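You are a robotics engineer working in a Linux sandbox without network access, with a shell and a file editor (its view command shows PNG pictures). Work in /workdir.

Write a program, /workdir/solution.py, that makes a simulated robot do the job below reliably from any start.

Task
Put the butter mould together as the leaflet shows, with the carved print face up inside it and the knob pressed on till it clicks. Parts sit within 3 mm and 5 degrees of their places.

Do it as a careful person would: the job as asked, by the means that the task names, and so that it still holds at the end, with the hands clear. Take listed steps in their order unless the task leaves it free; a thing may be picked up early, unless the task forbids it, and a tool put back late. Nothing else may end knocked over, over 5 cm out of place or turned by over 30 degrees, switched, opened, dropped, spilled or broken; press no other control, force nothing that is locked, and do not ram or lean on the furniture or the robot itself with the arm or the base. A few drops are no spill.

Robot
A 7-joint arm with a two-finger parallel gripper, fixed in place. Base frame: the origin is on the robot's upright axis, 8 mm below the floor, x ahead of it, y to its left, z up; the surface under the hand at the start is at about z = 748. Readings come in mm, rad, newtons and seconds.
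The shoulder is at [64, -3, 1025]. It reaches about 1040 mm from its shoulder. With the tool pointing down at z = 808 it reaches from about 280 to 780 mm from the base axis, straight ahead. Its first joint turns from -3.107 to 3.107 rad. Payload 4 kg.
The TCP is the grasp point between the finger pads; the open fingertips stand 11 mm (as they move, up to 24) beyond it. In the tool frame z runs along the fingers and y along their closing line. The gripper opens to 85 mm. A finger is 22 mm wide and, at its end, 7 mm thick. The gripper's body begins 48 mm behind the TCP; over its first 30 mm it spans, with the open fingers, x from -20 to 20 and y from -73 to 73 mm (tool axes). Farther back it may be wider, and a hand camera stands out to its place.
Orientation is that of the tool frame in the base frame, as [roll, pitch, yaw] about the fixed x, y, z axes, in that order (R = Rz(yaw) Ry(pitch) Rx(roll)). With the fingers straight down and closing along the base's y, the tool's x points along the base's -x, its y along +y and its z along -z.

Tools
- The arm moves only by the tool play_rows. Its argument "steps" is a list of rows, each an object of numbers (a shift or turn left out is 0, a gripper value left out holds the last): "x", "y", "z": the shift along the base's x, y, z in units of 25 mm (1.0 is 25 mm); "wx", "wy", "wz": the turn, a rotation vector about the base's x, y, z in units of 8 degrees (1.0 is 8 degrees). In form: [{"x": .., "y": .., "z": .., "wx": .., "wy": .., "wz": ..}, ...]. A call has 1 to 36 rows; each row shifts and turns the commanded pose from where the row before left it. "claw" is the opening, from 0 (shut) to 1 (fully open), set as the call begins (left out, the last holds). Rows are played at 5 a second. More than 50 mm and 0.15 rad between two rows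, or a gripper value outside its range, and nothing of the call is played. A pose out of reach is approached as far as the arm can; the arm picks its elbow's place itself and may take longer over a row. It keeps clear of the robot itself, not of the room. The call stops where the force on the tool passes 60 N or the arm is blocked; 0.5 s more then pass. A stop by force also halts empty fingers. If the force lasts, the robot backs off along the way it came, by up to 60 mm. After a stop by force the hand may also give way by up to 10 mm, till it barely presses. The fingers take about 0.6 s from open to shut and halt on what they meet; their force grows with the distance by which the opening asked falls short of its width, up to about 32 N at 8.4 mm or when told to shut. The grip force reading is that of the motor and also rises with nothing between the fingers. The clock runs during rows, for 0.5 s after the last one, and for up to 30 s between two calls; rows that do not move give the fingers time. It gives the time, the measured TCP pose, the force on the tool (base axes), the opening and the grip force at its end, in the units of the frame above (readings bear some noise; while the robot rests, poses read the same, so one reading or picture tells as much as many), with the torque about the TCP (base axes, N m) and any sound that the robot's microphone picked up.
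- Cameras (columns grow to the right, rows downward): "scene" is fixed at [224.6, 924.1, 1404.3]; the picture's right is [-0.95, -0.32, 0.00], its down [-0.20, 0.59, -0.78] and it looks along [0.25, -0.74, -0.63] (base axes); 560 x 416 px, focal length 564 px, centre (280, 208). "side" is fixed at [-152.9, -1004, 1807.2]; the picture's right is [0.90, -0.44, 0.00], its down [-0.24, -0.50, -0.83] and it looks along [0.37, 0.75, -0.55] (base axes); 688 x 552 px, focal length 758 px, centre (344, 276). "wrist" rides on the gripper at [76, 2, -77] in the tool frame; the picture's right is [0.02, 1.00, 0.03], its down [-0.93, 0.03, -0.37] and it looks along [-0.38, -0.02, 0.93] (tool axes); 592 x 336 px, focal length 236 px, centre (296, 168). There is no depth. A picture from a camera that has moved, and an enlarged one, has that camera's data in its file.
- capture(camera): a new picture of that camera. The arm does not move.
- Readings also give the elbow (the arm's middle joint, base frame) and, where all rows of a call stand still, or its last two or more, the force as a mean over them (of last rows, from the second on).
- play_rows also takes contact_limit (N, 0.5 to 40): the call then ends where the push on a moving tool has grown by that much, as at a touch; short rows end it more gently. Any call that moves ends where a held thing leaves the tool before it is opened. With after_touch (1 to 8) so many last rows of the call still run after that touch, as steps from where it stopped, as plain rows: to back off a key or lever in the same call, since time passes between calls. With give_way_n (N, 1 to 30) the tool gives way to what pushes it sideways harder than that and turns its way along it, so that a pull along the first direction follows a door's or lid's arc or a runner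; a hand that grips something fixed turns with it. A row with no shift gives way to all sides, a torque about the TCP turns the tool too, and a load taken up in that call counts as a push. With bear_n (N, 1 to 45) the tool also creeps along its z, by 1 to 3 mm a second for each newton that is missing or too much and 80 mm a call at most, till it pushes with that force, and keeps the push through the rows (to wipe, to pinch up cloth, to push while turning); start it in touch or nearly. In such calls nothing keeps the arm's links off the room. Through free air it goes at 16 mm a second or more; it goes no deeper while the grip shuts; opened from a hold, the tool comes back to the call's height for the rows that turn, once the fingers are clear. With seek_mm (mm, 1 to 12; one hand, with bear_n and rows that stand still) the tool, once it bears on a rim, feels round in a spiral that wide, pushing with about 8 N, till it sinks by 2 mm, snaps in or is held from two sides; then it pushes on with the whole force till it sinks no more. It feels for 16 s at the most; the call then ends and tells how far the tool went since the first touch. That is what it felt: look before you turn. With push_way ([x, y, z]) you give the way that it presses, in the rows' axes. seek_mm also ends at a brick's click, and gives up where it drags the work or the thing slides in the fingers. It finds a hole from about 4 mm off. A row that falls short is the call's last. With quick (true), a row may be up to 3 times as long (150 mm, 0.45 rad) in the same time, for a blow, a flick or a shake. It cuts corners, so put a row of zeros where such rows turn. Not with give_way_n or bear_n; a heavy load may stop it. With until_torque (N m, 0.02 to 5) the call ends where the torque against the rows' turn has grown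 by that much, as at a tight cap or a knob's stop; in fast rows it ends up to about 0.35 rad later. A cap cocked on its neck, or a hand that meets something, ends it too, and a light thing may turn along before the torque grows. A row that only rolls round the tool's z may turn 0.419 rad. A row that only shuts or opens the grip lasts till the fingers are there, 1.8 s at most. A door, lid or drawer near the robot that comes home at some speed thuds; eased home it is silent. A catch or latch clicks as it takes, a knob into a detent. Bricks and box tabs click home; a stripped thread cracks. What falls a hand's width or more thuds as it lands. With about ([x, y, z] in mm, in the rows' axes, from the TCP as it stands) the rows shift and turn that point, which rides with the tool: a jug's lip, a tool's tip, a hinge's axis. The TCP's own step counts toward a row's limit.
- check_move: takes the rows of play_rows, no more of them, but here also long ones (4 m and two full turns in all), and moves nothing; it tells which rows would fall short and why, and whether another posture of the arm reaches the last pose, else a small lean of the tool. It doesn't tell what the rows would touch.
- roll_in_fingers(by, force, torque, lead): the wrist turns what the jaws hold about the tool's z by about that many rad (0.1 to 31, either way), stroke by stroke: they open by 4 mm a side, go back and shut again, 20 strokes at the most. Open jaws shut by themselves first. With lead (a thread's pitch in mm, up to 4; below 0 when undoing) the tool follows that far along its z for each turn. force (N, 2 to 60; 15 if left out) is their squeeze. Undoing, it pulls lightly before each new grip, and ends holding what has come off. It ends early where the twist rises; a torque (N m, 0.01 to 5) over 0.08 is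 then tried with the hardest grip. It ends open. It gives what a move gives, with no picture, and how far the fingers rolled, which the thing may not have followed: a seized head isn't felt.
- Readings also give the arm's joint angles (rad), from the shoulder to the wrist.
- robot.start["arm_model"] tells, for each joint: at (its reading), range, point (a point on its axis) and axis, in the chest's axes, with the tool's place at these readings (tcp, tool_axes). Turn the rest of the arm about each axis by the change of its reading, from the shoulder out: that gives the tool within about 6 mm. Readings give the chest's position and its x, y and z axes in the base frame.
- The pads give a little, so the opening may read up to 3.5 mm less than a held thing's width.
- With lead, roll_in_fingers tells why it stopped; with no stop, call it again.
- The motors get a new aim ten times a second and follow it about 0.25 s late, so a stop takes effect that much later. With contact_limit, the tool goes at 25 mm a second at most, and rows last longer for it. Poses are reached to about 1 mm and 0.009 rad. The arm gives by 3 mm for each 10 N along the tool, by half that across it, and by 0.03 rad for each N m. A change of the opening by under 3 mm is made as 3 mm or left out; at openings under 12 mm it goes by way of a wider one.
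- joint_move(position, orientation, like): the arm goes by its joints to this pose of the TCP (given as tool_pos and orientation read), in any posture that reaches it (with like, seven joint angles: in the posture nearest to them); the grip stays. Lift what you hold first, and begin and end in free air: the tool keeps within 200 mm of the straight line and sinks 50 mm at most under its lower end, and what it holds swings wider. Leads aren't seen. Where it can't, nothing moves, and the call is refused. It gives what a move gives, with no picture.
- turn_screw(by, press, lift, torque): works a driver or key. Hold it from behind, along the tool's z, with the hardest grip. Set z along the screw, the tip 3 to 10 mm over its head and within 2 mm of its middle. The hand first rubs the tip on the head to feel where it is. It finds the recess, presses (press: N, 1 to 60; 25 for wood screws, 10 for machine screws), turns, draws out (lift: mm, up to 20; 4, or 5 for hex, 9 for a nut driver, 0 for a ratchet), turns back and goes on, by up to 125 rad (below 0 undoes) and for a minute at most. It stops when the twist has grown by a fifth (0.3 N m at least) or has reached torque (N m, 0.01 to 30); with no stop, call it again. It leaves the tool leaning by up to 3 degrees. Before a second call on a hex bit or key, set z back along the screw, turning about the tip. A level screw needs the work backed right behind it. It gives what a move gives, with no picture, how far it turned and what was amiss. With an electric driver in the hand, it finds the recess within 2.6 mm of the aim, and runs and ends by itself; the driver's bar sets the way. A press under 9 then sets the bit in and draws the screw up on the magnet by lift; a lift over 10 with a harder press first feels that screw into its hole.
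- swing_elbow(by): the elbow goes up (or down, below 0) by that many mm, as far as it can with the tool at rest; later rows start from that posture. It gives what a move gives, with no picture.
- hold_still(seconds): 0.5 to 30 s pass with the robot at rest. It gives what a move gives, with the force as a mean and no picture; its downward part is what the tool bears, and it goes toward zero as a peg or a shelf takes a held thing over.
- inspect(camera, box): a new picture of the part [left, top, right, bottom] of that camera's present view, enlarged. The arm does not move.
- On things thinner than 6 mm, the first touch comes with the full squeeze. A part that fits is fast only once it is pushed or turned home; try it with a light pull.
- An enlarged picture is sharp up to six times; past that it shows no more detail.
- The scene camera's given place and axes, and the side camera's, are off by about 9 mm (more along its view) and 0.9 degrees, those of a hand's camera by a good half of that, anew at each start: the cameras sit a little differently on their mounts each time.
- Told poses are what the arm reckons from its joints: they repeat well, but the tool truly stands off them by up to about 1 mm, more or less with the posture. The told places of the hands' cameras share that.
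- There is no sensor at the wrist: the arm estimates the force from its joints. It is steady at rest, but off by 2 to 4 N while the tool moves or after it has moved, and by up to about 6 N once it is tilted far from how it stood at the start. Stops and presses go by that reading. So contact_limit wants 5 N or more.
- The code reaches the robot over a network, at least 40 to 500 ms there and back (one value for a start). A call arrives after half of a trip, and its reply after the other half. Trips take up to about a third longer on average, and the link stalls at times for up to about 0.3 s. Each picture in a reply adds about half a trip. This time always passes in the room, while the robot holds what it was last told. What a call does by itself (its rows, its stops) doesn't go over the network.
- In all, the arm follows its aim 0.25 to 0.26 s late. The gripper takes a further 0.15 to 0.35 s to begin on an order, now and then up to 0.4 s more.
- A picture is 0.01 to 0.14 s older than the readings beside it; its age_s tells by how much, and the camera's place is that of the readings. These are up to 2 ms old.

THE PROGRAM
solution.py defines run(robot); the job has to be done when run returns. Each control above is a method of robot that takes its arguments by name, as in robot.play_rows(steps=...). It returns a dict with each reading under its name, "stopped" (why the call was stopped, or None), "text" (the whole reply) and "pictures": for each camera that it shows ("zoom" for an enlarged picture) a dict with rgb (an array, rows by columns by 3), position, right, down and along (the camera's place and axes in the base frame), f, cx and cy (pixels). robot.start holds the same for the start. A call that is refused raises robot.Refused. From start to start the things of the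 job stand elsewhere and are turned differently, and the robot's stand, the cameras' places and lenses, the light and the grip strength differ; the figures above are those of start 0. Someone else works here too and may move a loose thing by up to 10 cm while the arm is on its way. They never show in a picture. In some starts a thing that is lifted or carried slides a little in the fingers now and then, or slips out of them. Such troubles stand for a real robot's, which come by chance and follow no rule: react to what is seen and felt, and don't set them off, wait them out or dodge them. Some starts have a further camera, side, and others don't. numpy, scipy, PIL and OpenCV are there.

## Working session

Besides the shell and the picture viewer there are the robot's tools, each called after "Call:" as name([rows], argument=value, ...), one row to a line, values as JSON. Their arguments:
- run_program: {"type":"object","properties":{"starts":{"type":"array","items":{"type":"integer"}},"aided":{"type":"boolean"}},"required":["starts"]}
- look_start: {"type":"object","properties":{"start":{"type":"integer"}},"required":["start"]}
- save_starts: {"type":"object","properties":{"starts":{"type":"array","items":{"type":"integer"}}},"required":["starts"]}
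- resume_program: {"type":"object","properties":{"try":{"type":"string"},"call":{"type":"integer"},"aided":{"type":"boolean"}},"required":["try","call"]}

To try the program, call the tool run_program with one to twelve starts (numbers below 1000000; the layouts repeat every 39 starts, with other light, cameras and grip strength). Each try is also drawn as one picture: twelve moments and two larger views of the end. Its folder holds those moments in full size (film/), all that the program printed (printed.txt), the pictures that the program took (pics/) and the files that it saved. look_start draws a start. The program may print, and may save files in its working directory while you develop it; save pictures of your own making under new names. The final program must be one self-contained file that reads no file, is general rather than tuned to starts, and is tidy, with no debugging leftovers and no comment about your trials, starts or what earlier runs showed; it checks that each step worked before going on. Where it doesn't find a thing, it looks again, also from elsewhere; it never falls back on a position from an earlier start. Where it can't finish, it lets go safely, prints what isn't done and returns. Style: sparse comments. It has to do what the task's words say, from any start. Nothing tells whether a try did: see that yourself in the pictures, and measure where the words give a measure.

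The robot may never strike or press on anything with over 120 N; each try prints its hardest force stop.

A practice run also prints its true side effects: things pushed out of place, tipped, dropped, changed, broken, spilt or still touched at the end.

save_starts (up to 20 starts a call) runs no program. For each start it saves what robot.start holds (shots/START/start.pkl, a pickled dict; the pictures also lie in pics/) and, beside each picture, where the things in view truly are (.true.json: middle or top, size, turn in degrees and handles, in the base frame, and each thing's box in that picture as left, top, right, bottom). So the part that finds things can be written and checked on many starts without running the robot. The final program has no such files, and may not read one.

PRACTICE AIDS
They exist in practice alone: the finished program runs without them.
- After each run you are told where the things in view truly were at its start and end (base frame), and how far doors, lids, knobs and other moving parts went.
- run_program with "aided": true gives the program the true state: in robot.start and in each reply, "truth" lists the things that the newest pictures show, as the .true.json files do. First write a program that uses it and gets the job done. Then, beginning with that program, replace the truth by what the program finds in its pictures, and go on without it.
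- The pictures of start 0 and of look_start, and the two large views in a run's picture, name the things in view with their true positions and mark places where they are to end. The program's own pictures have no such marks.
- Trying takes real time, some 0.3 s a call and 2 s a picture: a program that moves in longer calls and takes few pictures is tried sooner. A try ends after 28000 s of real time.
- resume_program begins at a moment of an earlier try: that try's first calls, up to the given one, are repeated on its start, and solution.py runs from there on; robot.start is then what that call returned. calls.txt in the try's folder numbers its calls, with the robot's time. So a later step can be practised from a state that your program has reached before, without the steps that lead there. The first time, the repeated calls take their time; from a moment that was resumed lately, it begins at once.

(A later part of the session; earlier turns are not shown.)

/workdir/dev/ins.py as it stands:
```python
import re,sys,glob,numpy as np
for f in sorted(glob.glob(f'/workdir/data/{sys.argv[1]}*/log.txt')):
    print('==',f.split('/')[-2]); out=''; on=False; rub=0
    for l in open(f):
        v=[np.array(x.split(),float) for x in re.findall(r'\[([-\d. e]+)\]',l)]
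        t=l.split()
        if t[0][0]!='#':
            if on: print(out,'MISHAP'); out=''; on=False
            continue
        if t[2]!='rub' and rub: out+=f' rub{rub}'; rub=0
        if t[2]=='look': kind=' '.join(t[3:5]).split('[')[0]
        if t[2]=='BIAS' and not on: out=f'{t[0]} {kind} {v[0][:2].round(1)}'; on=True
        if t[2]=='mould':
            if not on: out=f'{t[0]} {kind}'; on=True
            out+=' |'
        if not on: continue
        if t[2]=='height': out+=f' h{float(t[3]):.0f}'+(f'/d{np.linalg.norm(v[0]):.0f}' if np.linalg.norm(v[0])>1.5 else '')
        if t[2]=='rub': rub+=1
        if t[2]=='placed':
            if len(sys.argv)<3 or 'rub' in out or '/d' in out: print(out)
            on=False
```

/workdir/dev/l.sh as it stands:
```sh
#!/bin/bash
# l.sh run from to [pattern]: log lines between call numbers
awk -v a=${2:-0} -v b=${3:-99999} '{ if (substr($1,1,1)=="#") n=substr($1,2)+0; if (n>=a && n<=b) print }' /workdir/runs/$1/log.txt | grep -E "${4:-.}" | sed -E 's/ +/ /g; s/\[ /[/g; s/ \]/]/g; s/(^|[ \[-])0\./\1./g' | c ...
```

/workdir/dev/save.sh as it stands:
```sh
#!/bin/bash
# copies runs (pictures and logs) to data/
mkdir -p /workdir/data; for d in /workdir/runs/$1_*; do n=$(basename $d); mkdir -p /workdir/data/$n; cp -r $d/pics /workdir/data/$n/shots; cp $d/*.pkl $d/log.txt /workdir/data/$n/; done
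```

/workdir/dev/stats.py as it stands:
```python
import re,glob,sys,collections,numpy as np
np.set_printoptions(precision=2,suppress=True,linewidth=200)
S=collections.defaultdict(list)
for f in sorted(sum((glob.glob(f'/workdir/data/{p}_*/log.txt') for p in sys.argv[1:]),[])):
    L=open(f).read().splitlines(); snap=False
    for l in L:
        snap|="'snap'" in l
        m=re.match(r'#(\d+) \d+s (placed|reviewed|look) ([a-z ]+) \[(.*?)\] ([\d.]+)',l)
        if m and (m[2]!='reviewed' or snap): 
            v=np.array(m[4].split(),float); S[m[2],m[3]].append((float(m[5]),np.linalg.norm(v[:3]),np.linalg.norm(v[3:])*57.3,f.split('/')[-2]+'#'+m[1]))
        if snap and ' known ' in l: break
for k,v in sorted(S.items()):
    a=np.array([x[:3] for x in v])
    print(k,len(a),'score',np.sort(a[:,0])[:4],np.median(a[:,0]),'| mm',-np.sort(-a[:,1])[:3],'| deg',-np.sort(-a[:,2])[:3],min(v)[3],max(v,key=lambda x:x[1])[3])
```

```bash
cd /workdir && dev/save.sh 033; python3 dev/ins.py 033 | tail -60; cat dev/clean.sh; wc src/*
```

```text
== 033_start3041
#40 print  |
#60 side board |
#84 side board |
#107 end board | h55
#137 end board | h54
#161 yoke  |
#187 yoke  |
#210 plunger  | h38
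#306 knob  |
== 033_start3042
#44 print  |
#64 side board |
#89 side board |
#111 end board | h54
#138 end board | h55
#162 yoke  |
#192 yoke  |
#216 plunger  | h38
#241 knob  |
== 033_start3052
#44 print  |
#65 side board |
#86 side board | h10 rub2
#118 end board | h54
#141 end board | h53
#165 yoke  |
#206 yoke  |
#230 plunger  | h39
#253 knob  |
== 033_start3054
#63 print  |
#84 side board |
#105 side board |
#126 end board | h54
#152 end board | h54
#177 yoke  |
#206 yoke  |
#234 plunger  | h38
#261 knob  |
== 033_start3059
#40 print  |
#61 side board |
#81 side board |
#104 end board | h54
#132 end board | h54
#160 yoke  |
#217 yoke  |
#247 plunger  | h37
#270 knob  |
== 033_start3063
#58 print  |
#82 side board |
#117 side board |
#149 end board | h60 | h60 | h55
#214 end board | h55
#239 yoke  |
#265 yoke  |
#288 plunger  | h38
#311 knob  |
#!/bin/bash
cd /workdir; cat src/*.py | grep -v '^\s*dbg(' > solution.py; python3 -c "import ast;ast.parse(open('/workdir/solution.py').read())"; grep -c dbg solution.py; wc solution.py
   254   1336  10052 src/a_geom.py
    69    624   4130 src/b_parts.py
   186   1180   9173 src/c_fit.py
   379   2547  20424 src/d_find.py
   232   1508  11662 src/e_arm.py
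   157   1155   8976 src/f_plan.py
   273   1728  14332 src/g_bench.py
   483   2665  24026 src/h_job.py
  2033  12743 102775 total
```

```bash
cd /workdir && python3 dev/ins.py 033 | head -64; python3 dev/stats.py 033
```

```text
== 033_start3034
#40 print  |
#63 side board |
#86 side board |
#107 end board | h55
#135 end board | h54
#162 yoke  |
#188 yoke  |
#211 plunger  | h38
#234 knob  |
== 033_start3035
#43 print  |
#67 side board |
#89 side board |
#115 end board | h53
#140 end board | h53
#166 yoke  |
#189 yoke  |
#216 plunger  | h38
#244 knob  |
== 033_start3036
#42 print  |
#65 side board |
#91 side board |
#114 end board | h60 | h61 | h60 | h59 | h61/d2 | h61/d2 | h60/d3 h52
#212 end board | h53
#237 yoke  |
#265 yoke  |
#289 plunger  | h38
#312 knob  |
== 033_start3037
#37 print  |
#59 side board |
#80 side board |
#105 end board | h54
#129 end board | h54
#153 yoke  |
#178 yoke  |
#206 plunger  | h37
#234 knob  |
== 033_start3038
#38 print  |
#60 side board |
#81 side board | h4/d4
#113 end board | h55
#142 end board | h54
#170 yoke  |
#197 yoke  |
#221 plunger  | h38
#245 knob  |
== 033_start3040
#42 print  |
#63 side board |
#86 side board |
#108 end board | h54
#132 end board | h55
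#162 yoke  |
#186 yoke  |
#212 plunger  | h37
#235 knob  |
== 033_start3041
#40 print  |
#60 side board |
#84 side board |
('look', 'end board') 25 score [0.7  0.73 0.74 0.74] 0.79 | mm [1.15 1.08 1.03] | deg [1.83 1.78 1.66] 033_start3042#127 033_start3052#108
('look', 'knob') 15 score [0.56 0.75 0.91 0.92] 0.93 | mm [2.3  0.81 0.75] | deg [3.44 0.06 0.06] 033_start3041#271 033_start3041#294
('look', 'plunger') 12 score [0.82 0.84 0.85 0.85] 0.87 | mm [1.15 1.05 0.96] | deg [0.21 0.18 0.17] 033_start3041#200 033_start3063#278
('look', 'print') 14 score [0.76 0.77 0.84 0.84] 0.85 | mm [1.52 1.02 1.  ] | deg [0.18 0.17 0.14] 033_start3035#32 033_start3035#32
('look', 'side board') 24 score [0.65 0.86 0.86 0.86] 0.885 | mm [2.6  1.01 0.86] | deg [0.31 0.25 0.24] 033_start3052#76 033_start3052#76
('look', 'yoke') 26 score [0.78 0.78 0.79 0.79] 0.815 | mm [2.07 1.46 1.2 ] | deg [0.92 0.75 0.63] 033_start3036#227 033_start3035#154
('placed', 'end board') 24 score [0.68 0.76 0.78 0.81] 0.89 | mm [1.33 1.11 0.93] | deg [1.08 0.91 0.87] 033_start3042#149 033_start3035#150
('placed', 'knob') 12 score [0.82 0.9  0.91 0.91] 0.92 | mm [2.34 1.78 1.65] | deg [0.62 0.57 0.57] 033_start3041#313 033_start3041#313
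('placed', 'plunger') 12 score [0.71 0.77 0.8  0.81] 0.815 | mm [2.21 1.54 1.43] | deg [0.7 0.7 0.6] 033_start3054#245 033_start3042#227
('placed', 'print') 12 score [0.91 0.91 0.92 0.93] 0.94 | mm [1.16 1.16 1.15] | deg [0.81 0.64 0.62] 033_start3036#52 033_start3035#52
('placed', 'side board') 24 score [0.78 0.82 0.84 0.84] 0.875 | mm [1.13 0.9  0.81] | deg [0.83 0.59 0.53] 033_start3042#97 033_start3034#73
('placed', 'yoke') 24 score [0.73 0.77 0.77 0.78] 0.8 | mm [1.22 1.22 1.08] | deg [0.92 0.87 0.71] 033_start3052#175 033_start3054#192
('reviewed', 'end board') 24 score [0.8  0.83 0.83 0.85] 0.895 | mm [1.72 1.45 1.37] | deg [1.57 1.15 0.94] 033_start3040#258 033_start3035#266
('reviewed', 'side board') 24 score [0.85 0.86 0.86 0.87] 0.9 | mm [0.6  0.54 0.48] | deg [0.35 0.35 0.31] 033_start3040#258 033_start3041#331
('reviewed', 'yoke') 24 score [0.81 0.86 0.86 0.87] 0.88 | mm [0.82 0.62 0.53] | deg [1.3  0.95 0.93] 033_start3040#258 033_start3040#258
```

```bash
cd /workdir && dev/clean.sh && python3 dev/unused.py; sed -n 1,520p solution.py
```

```text
0
  1993  12521 100113 solution.py
unused globals {'_'}
unused attrs set()
undefined set()
"""Assemble the butter mould: print, side boards, end boards, yokes, plunger, knob.

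Parts are found by fitting their edge models to pictures of the hand camera, which is first
calibrated on the mould base. Each part is looked at before it is taken, in the fingers and in its
place. After a mishap the hand is emptied, the table is looked over again and the work goes on
from how things then stand. Lengths are in mm, poses are 4x4 matrices in the base frame.
"""
import collections
import functools
import itertools

import cv2
import numpy as np
from scipy.ndimage import maximum_filter1d
from scipy.spatial import ConvexHull
from scipy.spatial.transform import Rotation

X, Y, Z = np.eye(3)
DEG = np.pi / 180


class Mishap(Exception):
    """A step didn't go as planned."""


def check(fine, complaint):
    if not fine:
        raise Mishap(complaint)


# ---------------------------------------------------------------- geometry

def pose(at=(0, 0, 0), turn=(0, 0, 0)):
    T = np.eye(4)
    T[:3, :3] = Rotation.from_rotvec(np.array(turn, float)).as_matrix()
    T[:3, 3] = at
    return T


def poses(at, turns):
    Ts = np.tile(np.eye(4), (len(at), 1, 1))
    Ts[:, :3, :3], Ts[:, :3, 3] = Rotation.from_rotvec(turns).as_matrix(), at
    return Ts


def small(step):
    return pose(step[:3], step[3:])


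def spin(axis, angle):
    return pose(turn=axis * angle)


def inv(T):
    out = np.eye(4)
    out[:3, :3] = T[:3, :3].T
    out[:3, 3] = -T[:3, :3].T @ T[:3, 3]
    return out


def apply(T, points):
    return np.asarray(points) @ T[:3, :3].T + T[:3, 3]


def spread(Ts, points):
    """The points under each of a stack of poses."""
    return points @ Ts[:, :3, :3].swapaxes(1, 2) + Ts[:, None, :3, 3]


def shifted(T, by):
    return pose(by) @ T


def moved(T, step):
    """T shifted by step[:3] and turned about its own origin by the rotation vector step[3:]."""
    turn = Rotation.from_rotvec(np.array(step[3:], float)) * Rotation.from_matrix(T[:3, :3])
    return pose(T[:3, 3] + step[:3], turn.as_rotvec())


def offset(A, B):
    return np.r_[B[:3, 3] - A[:3, 3], Rotation.from_matrix(B[:3, :3] @ A[:3, :3].T).as_rotvec()]


def gap(A, B):
    d = offset(A, B)
    return norm(d[:3]), norm(d[3:])


def swing(a, b):
    """The shortest rotation vector that takes direction a to b."""
    axis = np.cross(a, b)
    return (unit(axis) if norm(axis) > 1e-9 else X) * np.arctan2(norm(axis), np.dot(a, b))


def heading(T):
    return np.arctan2(T[1, 0], T[0, 0])


def wrap(angle):
    return (angle + np.pi) % (2 * np.pi) - np.pi


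def norm(v):
    return np.linalg.norm(v, axis=-1)


def unit(v):
    return v / np.maximum(norm(v), 1e-9)[..., None]


def box(*values):
    return np.array(list(itertools.product(*values)), float)


def prism(outline, ys):
    return np.array([(x, y, z) for x, z in outline for y in ys], float)


def mirrored(points):
    return [points, points * (-1, 1, 1)]


def ring(count):
    a = np.arange(count) * 2 * np.pi / count
    return np.c_[np.cos(a), np.sin(a), 0 * a]


def scatter(points, spacing):
    """Points spread over the surface of a convex solid."""
    out = []
    for a, b, c in points[ConvexHull(points).simplices]:
        n = int(max(norm(b - a), norm(c - a), norm(c - b)) / spacing) + 1
        out += [a + (b - a) * i / n + (c - a) * j / n for i in range(n + 1) for j in range(n + 1 - i)]
    out = np.vstack([points, out])
    return out[np.unique(np.round(out / spacing * 1.2), axis=0, return_index=True)[1]]


def far_apart(points, count):
    """The indices of so many points, each as far as can be from those before it."""
    chosen, distance = [], norm(points - points.mean(0)) + 1e6
    for _ in range(min(count, len(points))):
        chosen.append(distance.argmax())
        distance = np.minimum(distance, norm(points - points[chosen[-1]]))
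    return chosen


class Shape:
    """A union of convex solids and turned (radius, height) profiles, with samples of its edges."""

    def __init__(self, solids=(), turned=(), spacing=3.0):
        self.turned = [(np.array(at, float), np.array(profile, float)) for at, profile in turned]
        self.solids = list(solids) + [np.vstack([at + r * ring(12) + z * Z for r, z in profile])
                                      for at, profile in self.turned]
        self.faces = [np.unique(ConvexHull(s).equations.round(5) + 0.0, axis=0) for s in self.solids]
        self.planes = np.vstack(self.faces)
        self.first = np.cumsum([0] + [len(f) for f in self.faces[:-1]])
        self.corners = np.vstack(self.solids)
        self.lo, self.hi = self.corners.min(0), self.corners.max(0)
        self.middle = (self.lo + self.hi) / 2
        self.radius = norm(self.corners - self.middle).max()
        samples = [self._along(a, b, spacing) for s, f in zip(solids, self.faces) for a, b in self._edges(s, f)]
        self.shoulders = []
        for at, profile in self.turned:
            closed = np.vstack([profile[0] * (0, 1), profile, profile[-1] * (0, 1)])
            normals = unit(np.diff(closed, axis=0))[:, ::-1] * (1, -1)
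            for (r, z), pair in zip(profile, zip(normals, normals[1:])):
                out = ring(max(12, int(2 * np.pi * r / spacing)))
                circle = np.c_[at + r * out + z * Z, np.cross(Z, out)]
                if np.dot(*pair) > 0.76:
                    self.shoulders.append((circle, np.array([a * out + b * Z for a, b in pair])))
                else:
                    samples.append(circle)
        samples = np.vstack(samples)
        samples = samples[np.sort(np.unique(samples[:, :3].round(1), axis=0, return_index=True)[1])]
        filled, inward = self._wedges(samples)
        self.edges = samples[(filled < 0.44) | ((filled > 0.6) & (filled < 0.9))]
        self.ridges = np.vstack([np.c_[samples, inward, np.cos(np.pi * filled), -np.ones(len(filled))][filled < 0.44]]
                                + [np.c_[circle, -unit(a + b), np.outer(norm(a - b) / 2 + 0.1, (1, -1))]
                                   for circle, (a, b) in self.shoulders])

    @functools.lru_cache(None)
    def landmarks(self, count):
        """Well spread samples of the outer edges: point, direction, way inward, range of views that show it."""
        lines = self.ridges[:, 3:6, None] * self.ridges[:, None, 3:6]
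        return self.ridges[far_apart(np.c_[self.ridges[:, :3], 12 * lines.reshape(-1, 9)], count)]

    def core(self):
        """Points that fill the shape."""
        points = box(*(np.linspace(lo + 2.5, hi - 2.5, int(min((hi - lo) / 3, 30))) for lo, hi in zip(self.lo, self.hi)))
        return points[self.distance(points) < -1.5]

    def skin(self, spacing):
        points = np.vstack([scatter(s, spacing) for s in self.solids])
        return points[self.distance(points) > -0.2]

    @staticmethod
    def _edges(points, planes):
        on = np.abs(points @ planes[:, :3].T + planes[:, 3]) < 1e-2
        return [(points[i], points[j]) for i, j in itertools.combinations(range(len(points)), 2)
                if (on[i] & on[j]).sum() >= 2]

    @staticmethod
    def _along(a, b, spacing):
        a, b = np.array(a, float), np.array(b, float)
        n = max(1, int(norm(b - a) / spacing))
        return np.c_[a + np.outer((np.arange(n) + 0.5) / n, b - a), np.tile(unit(b - a), (n, 1))]

    def _wedges(self, samples):
        """How much of the space round each edge sample the shape fills, and in which direction."""
        t = samples[:, 3:]
        u = unit(np.cross(t, (0.31, 0.57, 0.76)))
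        around = ring(24)[:, :1] * u[:, None] + ring(24)[:, 1:2] * np.cross(t, u)[:, None]
        inside = (self.distance((samples[:, None, :3] + 0.5 * around).reshape(-1, 3)) < 1e-3).reshape(len(t), -1)
        return inside.mean(1), unit((around * inside[..., None]).sum(1))

    def distance(self, points):
        """A lower bound of the distance to the shape; below zero inside it."""
        d = points @ self.planes[:, :3].T + self.planes[:, 3]
        return np.maximum.reduceat(d, self.first, axis=1).min(1)

    def free_way(self, eye, points, grow):
        """The share of the way from the eye to each point that lies before the shape."""
        d0 = self.planes[:, :3] @ eye + self.planes[:, 3] - grow
        slope = (points - eye) @ self.planes[:, :3].T
        t = -d0 / np.where(np.abs(slope) < 1e-9, 1e-9, slope)
        enter = np.maximum.reduceat(np.where(slope <= -1e-9, t, 0), self.first, axis=1)
        leave = np.minimum.reduceat(np.where(slope > -1e-9, t, 1), self.first, axis=1)
        return np.where(enter < np.minimum(leave, 1), enter, 1).min(1)

    def outline(self, eye):
        """Edge samples (point, direction), with the sides and round shoulders of turned pieces as seen from eye."""
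        samples = [self.edges] + [circle[((eye - circle[:, :3]) * normals).sum(2).prod(0) < 0]
                                  for circle, normals in self.shoulders]
        for at, profile in self.turned:
            to_eye = (eye - at) * (1, 1, 0)
            for (r0, z0), (r1, z1) in zip(profile, profile[1:]):
                if z1 - z0 > 1.8:
                    cos = (r0 + (r1 - r0) / (z1 - z0) * (eye[2] - at[2] - z0)) / max(norm(to_eye), 1e-6)
                    for side in (-1, 1) if abs(cos) < 0.95 else ():
                        out = cos * unit(to_eye) + side * np.sqrt(1 - cos ** 2) * np.cross(Z, unit(to_eye))
                        samples.append(self._along(at + r0 * out + z0 * Z, at + r1 * out + z1 * Z, 2.0))
        return np.vstack(samples)


def slotted(length, width, height, floor, slots):
    """The solids of a slab with lengthwise slots (y, length, width), in order of y."""
    xs, zs = (-length / 2, length / 2), (floor, height)
    solids, y0 = [box(xs, (-width / 2, width / 2), (0, floor))], -width / 2
    for y, long, wide in slots:
        solids += [box(xs, (y0, y - wide / 2), zs)]
        solids += mirrored(box((long / 2, length / 2), (y - wide / 2, y + wide / 2), zs))
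        y0 = y + wide / 2
    return solids + [box(xs, (y0, width / 2), zs)]


# ---------------------------------------------------------------- the parts

BASE_TOP, SLOT_FLOOR, SLOT_Y = 36.0, 26.0, 36.0
BLOCK_TOP, BLOCK_FLOOR = 22.0, 9.0
GROOVE_X, NOTCH_X, NOTCH_FLOOR, NOTCH_DEPTH = 61.0, 81.0, 62.0, 8.0
YOKE_FOOT = SLOT_FLOOR + NOTCH_FLOOR - 25
KNOB_TOP = 32.0
PEG = [(4, 36), (4, 42.5), (2.5, 44)]

SHAPES = {
    "base": Shape(slotted(260, 156, BASE_TOP, SLOT_FLOOR, [(-SLOT_Y, 194.8, 12.7), (SLOT_Y, 194.8, 12.7)]),
                  [((-35, 0, 0), PEG), ((35, 0, 0), PEG)], spacing=4.0),
    "block": Shape(slotted(224, 160, BLOCK_TOP, BLOCK_FLOOR, [(-55, 120, 16), (0, 72, 14), (55, 199, 14)]), spacing=4.0),
    "print": Shape([box((-54, 54), (-29, 29), (0, 16))]),
    "side board": Shape([box((-54.6, 54.6), (-6, 6), (0, 70))]
                        + mirrored(box((54.6, 67.4), (-6, 2), (0, 70)))
                        + mirrored(box((67.4, 73.5), (-6, 6), (0, 70)))
                        + mirrored(box((73.5, 88.5), (-6, 6), (0, NOTCH_FLOOR)))
                        + mirrored(box((88.5, 97), (-6, 6), (0, 70))), spacing=2.0),
    "end board": Shape([box((-33.5, 33.5), (-6, 6), (0, 60))], spacing=2.0),
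    "yoke": Shape([prism([(-56.7, 25), (-56.7, 41), (-50.5, 47), (50.5, 47), (56.7, 41), (56.7, 25)], (-7, 7))]
                  + mirrored(box((42.7, 56.7), (-7, 7), (0, 25))), spacing=2.0),
    "plunger": Shape([box((-54, 54), (-29, 29), (0, 12))],
                     [((0, 0, 0), [(14, 12), (14, 75.5)]), ((0, 0, 0), [(3.9, 75.5), (3.9, 85.4), (2.4, 87)])]),
    "knob": Shape(turned=[((0, 0, 0), [(12, 0), (12, 9)]),
                          ((0, 0, 0), [(18, 9), (21, 13), (21, 25.5), (19, 30), (10, KNOB_TOP)])], spacing=2.0),
    "leaflet": Shape([prism([(0, 0), (134, 265), (193, 0)], (-210, 210))], spacing=8.0),
}

HALF_TURN, QUARTER_TURN = spin(Z, np.pi), spin(Z, np.pi / 2)
SAME = {kind: [np.eye(4), HALF_TURN] for kind in SHAPES}
SAME["side board"] = SAME["leaflet"] = [np.eye(4)]
SAME["end board"] += [pose(60 * Z, np.pi * X), pose(60 * Z, np.pi * Y)]
SAME["knob"] = [spin(Z, a) for a in np.arange(0, 360, 30) * DEG]

# Turns about its middle after which a part looks nearly, but not quite, the same.
ALIKE = {"block": [np.pi * Z], "side board": [np.pi * X, np.pi * Y, np.pi * Z], "end board": [np.pi / 2 * Y],
         "yoke": [np.pi * X], "knob": [np.pi * X]}

# Where a draining block can hold a part.
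RACK = {"side board": (0, 55, BLOCK_FLOOR), "end board": (0, 0, BLOCK_FLOOR), "yoke": (0, -55, BLOCK_FLOOR)}

# Which of a part's own directions can point up when it rests on the table.
UPS = {kind: [Z, Y, -Y, X, -X, -Z] for kind in ("print", "side board", "end board", "yoke", "knob")}
UPS["plunger"] = [Z] + [unit(np.array(v)) for s in (1, -1) for v in ((0, 63.5 * s, -15), (63.5 * s, 0, -40))]

# Closing line, width, and points that the tool's axis may run through.
JAWS = {
    "print": [(Y, 58, [(0, 0, 8), (30, 0, 8), (-30, 0, 8)]), (Z, 16, [(0, 0, 8), (30, 0, 8), (-30, 0, 8)])],
    "side board": [(Y, 12, [(0, 0, 45), (0, 0, 25)]), (Z, 70, [(0, 0, 35), (30, 0, 35), (-30, 0, 35)])],
    "end board": [(Y, 12, [(0, 0, 30)]), (X, 67, [(0, 0, 30), (0, 0, 15), (0, 0, 45)]), (Z, 60, [(0, 0, 30)])],
    "yoke": [(Y, 14, [(0, 0, 35.5)]), (Z, 22, [(0, 0, 36)])],
    "plunger": [(axis, 28, [(0, 0, 52)]) for axis in ring(12)[:6]],
    "knob": [(axis, 42, [(0, 0, 19)]) for axis in ring(12)[:6]],
}

THINGS = {"base": 1, "block": 2, "side board": 2, "plunger": 1, "print": 1, "end board": 2, "yoke": 2, "knob": 1}

# The leaflet's order: kind, places on the base, depth of the way in, and the parts that guide it.
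STEPS = [
    ("print", [pose(BASE_TOP * Z)], 8.0, ["base"]),
    ("side board", [T @ pose((0, -SLOT_Y, SLOT_FLOOR)) for T in (np.eye(4), HALF_TURN)], 10.0, ["base"]),
    ("end board", [pose((x, 0, BASE_TOP)) @ QUARTER_TURN for x in (-GROOVE_X, GROOVE_X)], 60.0, ["side board"]),
    ("yoke", [pose((x, 0, YOKE_FOOT)) @ QUARTER_TURN for x in (-NOTCH_X, NOTCH_X)], 33.0, ["side board"]),
    ("plunger", [pose((BASE_TOP + 16) * Z)], 44.0, ["side board", "end board"]),
    ("knob", [pose((BASE_TOP + 16 + 75.5) * Z)], 11.5, ["plunger"]),
]


# ---------------------------------------------------------------- fitting models to pictures

class Part:
    def __init__(self, kind, T, shape=None):
        self.kind, self.T, self.shape = kind, T, shape or SHAPES[kind]
        self.score = self.shown = 0.0

    def at(self, T):
        return Part(self.kind, T, self.shape)

    def turned(self, turn):
        """The pose after a turn about the part's own middle and axes."""
        return self.T @ pose(self.shape.middle, turn) @ pose(-self.shape.middle)

    @property
    def middle(self):
        return apply(self.T, self.shape.middle)

    @property
    def corners(self):
        return apply(self.T, self.shape.corners)

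    def distance(self, points):
        return self.shape.distance(apply(inv(self.T), points))

    def free_way(self, eye, points, grow=-0.15):
        ray, centre = points - eye, self.middle - eye
        nearest = np.clip(ray @ centre / (ray * ray).sum(1), 0, 1)
        near = norm(ray * nearest[:, None] - centre) < self.shape.radius + 2 * abs(grow)
        share = np.ones(len(points))
        if near.any():
            back = inv(self.T)
            share[near] = self.shape.free_way(apply(back, eye), apply(back, points[near]), grow)
        return share


def camera_pose(picture):
    T = np.eye(4)
    T[:3, :3] = Rotation.from_matrix(np.c_[picture["right"], picture["down"], picture["along"]]).as_matrix()
    T[:3, 3] = picture["position"]
    return T


class View:
    """A picture, the camera's told pose, its correction, the play (mm) left in that, and the robot's parts in it.

    sway tells how the camera moves with each of 13 errors: six of its own pose and seven of the arm's joints.
    """

    def __init__(self, picture, fix, screens=(), play=0.25, screws=np.zeros((7, 6))):
        self.told, self.fix, self.screens, self.play = camera_pose(picture), fix, list(screens), play
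        shifts, turns = screws[:, :3] + np.cross(screws[:, 3:], self.told[:3, 3]), screws[:, 3:]
        self.sway = np.vstack([np.eye(6), np.c_[shifts @ self.told[:3, :3], turns @ self.told[:3, :3]]]).T
        self.f, self.centre = picture["f"], np.array([picture["cx"], picture["cy"]]) - 0.5
        self.image = cv2.GaussianBlur(np.asarray(picture["rgb"], np.float32), (0, 0), 0.7)
        self.size = np.array(self.image.shape[1::-1])

    @property
    def T(self):
        return self.told @ self.fix

    def project(self, points):
        local = apply(inv(self.T), points)
        return self.centre + self.f * local[:, :2] / np.maximum(local[:, 2:], 1.0), local

    def rays(self, uv):
        return np.c_[(uv - self.centre) / self.f, np.ones(len(uv))] @ self.T[:3, :3].T

    def sees(self, points, others=()):
        uv, local = self.project(points)
        seen = (local[:, 2] > 20) & (uv > 4).all(1) & (uv < self.size - 5).all(1)
        eye = self.T[:3, 3]
        for part, grow in [(p, -0.15) for p in others] + [(p, 2.0) for p in self.screens]:
            if seen.any():
                seen[seen] = part.free_way(eye, points[seen], grow) >= 1
        return seen

    def colours(self, uv):
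        uv = np.asarray(uv, np.float32)
        flat = uv.reshape(len(uv), -1, 2)
        return cv2.remap(self.image, flat, None, cv2.INTER_LINEAR,
                         borderMode=cv2.BORDER_REPLICATE).reshape(uv.shape[:-1] + (3,))

    def edge_samples(self, part, others):
        """The part's edge samples that this picture shows, in the part's frame."""
        samples = part.shape.outline(apply(inv(part.T), self.T[:3, 3]))
        return samples[self.sees(apply(part.T, samples[:, :3]), [part, *others])]

    def match(self, part, samples, reach):
        """For each sample, how far (px) across its edge the picture shows one, and how clearly."""
        points = apply(part.T, samples[:, :3])
        uv, local = self.project(points)
        scale = self.f / local[:, 2]
        along = self.project(points + samples[:, 3:] @ part.T[:3, :3].T)[0] - uv
        foreshortened = norm(along) / scale
        along = unit(along)
        across = along[:, ::-1] * (1, -1)
        span = np.clip(reach * scale, 1.6, 30)
        n = int(span.max()) + 2
        steps = np.arange(-n - 1, n + 2.0)
        strip = self.colours(uv[:, None, None] + steps[:, None, None] * across[:, None, None]
                             + np.array([-2.4, -0.8, 0.8, 2.4])[:, None] * along[:, None, None])
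        profile = strip.mean(2)
        level = profile.mean(2)
        slope = norm(profile[:, 2:] - profile[:, :-2]) / (level[:, 2:] + level[:, :-2] + 160)
        ripple = norm(strip[:, 1:-1, 2:].mean(2) - strip[:, 1:-1, :2].mean(2)) / (2 * level[:, 1:-1] + 160)
        before, here, after = slope[:, :-2], slope[:, 1:-1], slope[:, 2:]
        place = steps[2:-2] + np.clip(0.5 * (after - before) / np.maximum(2 * here - before - after, 1e-6), -0.5, 0.5)
        clear = np.maximum(here - 0.5 * ripple[:, 1:-1] - 0.008, 0)
        clear = clear / (clear + 0.03) * ((here >= before) & (here > after) & (np.abs(place) < span[:, None]))
        best = (clear * np.exp(-(place / span[:, None]) ** 2)).argmax(1)
        rows = np.arange(len(best))
        lever = np.c_[across, -(across * local[:, :2]).sum(1) / local[:, 2]] * scale[:, None]
        return place[rows, best], clear[rows, best] * np.minimum(1, 2 * foreshortened), scale, lever, points, local

    def support(self, part, others):
        """Points on the part's visible edges, their weights (more for rare directions) and how well each is met."""
        samples = self.edge_samples(part, others)
        weight = (10 + ((samples[:, 3:] @ samples[:, 3:].T) ** 2 > 0.8).sum(1)) ** -0.5
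        met = np.minimum(1, 3 * self.match(part, samples, 0.6)[1]) if len(samples) else weight
        return apply(part.T, samples[:, :3]), weight, met


def fit(parts, views, others=(), slack=(3, 3, 0.7, 0.002, 0.002, 0.03), axes=np.eye(4),
        reaches=(3, 2, 1.2, 0.7, 0.5), lens=None):
    """Move the parts as one body till their edges meet the pictures', and score them.

    slack is how far the first part may be from its present pose: along the axes and about them.
    With lens, the slack of the camera (mm, rad) and of the joints, the views are corrected too and their errors returned.
    """
    scenes = [[q for q in list(parts) + [o for o in others if o not in parts] if q is not p] for p in parts]
    start, fixes, errors = parts[0].T, [view.fix for view in views], np.zeros(13 + 6 * len(views))
    plays = np.repeat([(view.play, 0.0006) for view in views], 3)
    slack = 1e-6 + np.r_[slack, np.repeat(lens or (0, 0, 0), (3, 3, 7)), plays]
    frame = np.eye(len(slack))
    frame[:3, :3] = frame[3:6, 3:6] = axes[:3, :3]
    prior = frame @ np.diag(slack ** -2) @ frame.T
    for k, reach in enumerate(reaches):
        if k % 2 == 0:
            shown = [(i, v, p, v.edge_samples(p, scene)) for i, v in enumerate(views) for p, scene in zip(parts, scenes)]
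        found = [np.zeros((0, 3 + len(slack)))]
        for i, view, part, samples in shown:
            if len(samples):
                miss, clear, scale, lever, points, local = view.match(part, samples, reach)
                J = np.zeros((len(miss), len(slack)))
                push = lever @ view.T[:3, :3].T
                J[:, :6] = np.c_[push, np.cross(points - parts[0].T[:3, 3], push)]
                J[:, 19 + 6 * i:25 + 6 * i] = camera = -np.c_[lever, np.cross(local, lever)]
                J[:, 6:19] = camera @ view.sway
                found.append(np.c_[miss, clear / (0.8 ** 2 + (0.5 * scale) ** 2), np.maximum(1.2, reach * scale), J])
        found = np.vstack(found)
        miss, weight, width, J = found[:, 0], found[:, 1], found[:, 2], found[:, 3:]
        now, step = np.r_[offset(start, parts[0].T), errors.ravel()], np.zeros(len(slack))
        for tight in (1.0, 0.6, 0.4, 0.4):
            w = weight / (1 + ((miss - J @ step) / (tight * width)) ** 2) ** 2
            step = np.linalg.solve(J.T @ (J * w[:, None]) + prior, J.T @ (w * miss) - prior @ now)
        change = pose(parts[0].T[:3, 3] + step[:3], step[3:6]) @ pose(-parts[0].T[:3, 3])
        errors += step[6:]
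        for part in parts:
            part.T = change @ part.T
        for view, fix, own in zip(views, fixes, errors[13:].reshape(-1, 6)):
            view.fix = fix @ small(view.sway @ errors[:13] + own)
    for part, scene in zip(parts, scenes):
        _, weight, met = map(np.concatenate, zip(*(view.support(part, scene) for view in views)))
        part.score, part.shown = weight @ met / (1 + weight.sum()), weight.sum()
    if lens:
        return errors[:13]
    for view, fix in zip(views, fixes):
        view.fix = fix


def align(view, parts, lens=(0.5, 0.003), reaches=(3, 2), others=()):
    """Correct the view's camera till the parts meet the picture; how well they then do."""
    copies = [p.at(p.T) for p in parts]
    fit(copies, [view], others, np.zeros(6), reaches=reaches, lens=(*lens, 0))
    return joint_score(copies)


def joint_score(parts):
    return sum(p.score * (p.shown + 1) for p in parts) / (1 + sum(p.shown for p in parts))


def best(parts):
    return max(parts, key=lambda part: part.score)


# ---------------------------------------------------------------- searching pictures for parts

DIRECTIONS, COARSE = 8, 3


class Clues:
    """The edges in a view that no known part explains, and how far one sees past the known parts."""

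    def __init__(self, view, known=()):
```

```bash
cd /workdir && W=190 dev/l.sh 033_start3036 100 212
```

```text
#101 188s way round [-213. -55. -158.] 25
#101 188s placed side board [.164 -.185 -.369 .002 -.003 -.] .87
#104 193s look end board [.153 -.876 -.019 -. . -.031] .73 lean .24 .31
#106 199s down [.1 .4 .2] [-.002 .003 .005] F [.0, 1.3, -.6] op 26.4 
#106 199s settled [.056 .382 .194 -.002 .003 .005] 0
#107 201s shut [.1 .4 .5] [-.001 .003 .005] F [-.4, 2.3, -.3] op 11.9 
#110 203s inhand [.459 .343 -.64 .003 -.007 -.] .82 [864.]
#110 203s goal 5 8 .01 [-. . 1.] [518.428 150.159 785.468]
#113 208s inhand [1.447 .283 -.05 -.005 -.002 .003] .75 [864.]
#114 208s tracked [-.125 1.028 -.197 -. -. -.] .92 15.45
#114 208s mould [-.068 1.135 -.206 -. -.001 .] .84 [-.393 -.493 -.582 . . -.003] .81
#120 216s settled [-.19 .613 63.724 -.005 .002 .003] 4
#121 217s lower [.3 .5 3.] [-.004 -.005 .005] F [-1.0, -.8, 10.2] op 11.9 
#123 217s inhand [.636 .14 -. .001 .011 -.001] .71 [864.]
#123 217s height 60.04 57.0 [-.504 .01 .]
#126 220s inhand [-1.306 -.518 -1.255 .003 -.009 .] .71 [864.]
#127 220s tracked [-.167 1.017 -.305 -. -. -.001] .91 14.85
#127 220s mould [-.107 1.121 -.35 -. -.001 -.] .83 [-.282 -.348 -.55 . . -.003] .78
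#129 223s settled [-.258 -.188 64.281 . -.002 -.005] 1
#131 226s lower [2.3 -.7 5.3] [.004 -.008 -.005] STOP F [.5, .6, -.1] op 11.9 
#133 226s inhand [.675 .145 1.327 .003 -.004 .003] .74 [864.]
#133 226s height 60.97 57.0 [.164 -.16 .]
#136 228s inhand [-.732 -.376 -1.478 -.003 .001 .002] .72 [864.]
#137 228s tracked [.007 1.272 -.237 -. -. .] .92 15.11
#137 228s mould [.105 1.334 -.234 -. -. .] .85 [-.46 -.56 -.69 . -.001 -.003] .84
#138 231s settled [-.11 .152 63.552 -. .001 -.002] 0
#139 232s lower [1.5 -. 4.4] [-. .001 -.] F [-.6, -.5, 11.4] op 11.9 
#141 232s inhand [.404 .049 1.084 -. -.016 -.004] .76 [864.]
#141 232s height 60.28 57.0 [.721 -.103 .]
#144 235s inhand [-.168 .466 -.013 -.001 -.012 -.001] .75 [864.]
#145 235s tracked [-.004 1.071 -.287 -. -. .001] .92 16.17
#145 235s mould [.055 1.139 -.349 -.001 -. .001] .86 [-.284 -.423 -.55 . -.001 -.004] .85
#147 238s settled [-.295 .138 64.329 -.003 -. .002] 1
#148 239s lower [1.4 -.3 2.4] [-.006 -.012 -.002] F [-1.9, -1.1, 7.9] op 11.9 
#150 239s inhand [-.13 -.029 .44 .002 .01 .002] .75 [864.]
#150 239s height 59.02 57.0 [-.45 -.04 .]
#153 242s rival .73 .79
#153 242s inhand [.068 .502 -.358 -.009 -.012 .] .79 [864.]
#154 242s tracked [-.258 1.003 -.401 -. -. -.001] .92 13.72
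#154 242s mould [-.2 1.047 -.478 -. -. -.001] .84 [-.247 -.231 -.559 . -. -.001] .83
#155 244s settled [-.217 -.08 64.166 .002 -.002 -.] 0
#156 246s lower [1.5 -.2 2.1] [.004 .003 -.] F [.4, -.4, 8.9] op 11.9 
#158 246s rival .66 .73
#158 246s inhand [-1.976 -.688 -2.345 .004 -.048 -.001] .73 [864.]
#158 246s height 61.34 57.0 [2.115 -.496 .]
#161 248s inhand [-.521 .015 -.027 .004 -.017 .001] .72 [864.]
#162 248s tracked [-.032 .824 -.354 -. -. -.001] .93 13.82
#162 248s mould [.029 .887 -.41 -. -. -.001] .86 [-.272 -.278 -.553 . -. -.001] .87
#168 256s settled [.485 .203 64.168 .003 -.001 .002] 4
#172 261s lower [5.2 -.5 3.3] [.009 -.032 -.002] F [-1.7, .0, 8.1] op 11.9 
#174 261s rival .71 .75
#174 261s inhand [.438 .024 -.119 .004 .051 .002] .75 [864.]
#174 261s height 60.56 57.0 [-2.292 .173 .]
#177 263s inhand [-.314 -.095 -.511 .001 -.02 .001] .73 [864.]
#178 263s tracked [.016 1.312 -.154 -. -. -.] .91 12.27
#178 263s mould [.102 1.377 -.122 -. -. -.] .86 [-.411 -.338 -.553 . -. -.] .87
#179 266s settled [-.215 -.105 64.247 -.001 .001 .004] 0
#180 267s lower [1.3 -.1 2.3] [.001 -.014 .002] F [-1.6, .3, 7.1] op 11.9 
#182 267s rival .71 .8
#182 267s inhand [1.635 -.145 -.957 -.001 .055 -.005] .8 [864.]
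#182 267s height 60.47 57.0 [-2.466 .445 .]
#189 275s settled [.157 .813 64.119 -.001 .002 .004] 4
#190 277s lower [-.3 .8 -3.] [-.001 .002 .004] F [-2.1, .0, -2.3] op 11.9 
#192 277s rival .76 .79
#192 277s inhand [.905 .111 2.199 -.006 .001 .001] .79 [864.]
#192 277s height 51.84 57.0 [.002 .265 -.]
#193 281s lower [1.6 .8 .4] [-.006 .007 .003] F [-.4, -.5, 6.5] op 11.9 
#198 287s placed end board [.079 .265 .582 .003 -. .01] .82
#202 294s look end board [-.342 -.578 .201 . -.001 -.002] .82 lean .19 .35
#204 299s down [-.5 .7 -.4] [.003 -.002 .001] F [-.1, 1.2, -1.4] op 26.1 
#204 299s settled [-.495 .74 -.435 .003 -.002 .001] 0
#205 301s shut [. .9 -.3] [-.003 .006 .001] F [-.4, .6, .3] op 11.9 
#208 303s inhand [-.651 .681 -1.167 -.002 -.005 -.] .81 [864.]
#208 303s goal 0 4 .0 [-. -. 1.] [499.224 30. 785.416]
#211 308s rival .77 .83
#211 308s inhand [-.172 -.078 -.965 .001 -. .002] .83 [864.]
#212 308s tracked [.236 .483 -.175 . -. .001] .93 13.79
#212 308s mould [.315 .5 -.165 . -. .001] .83 [-.025 .007 -.132 -. -.001 -.] .84
```

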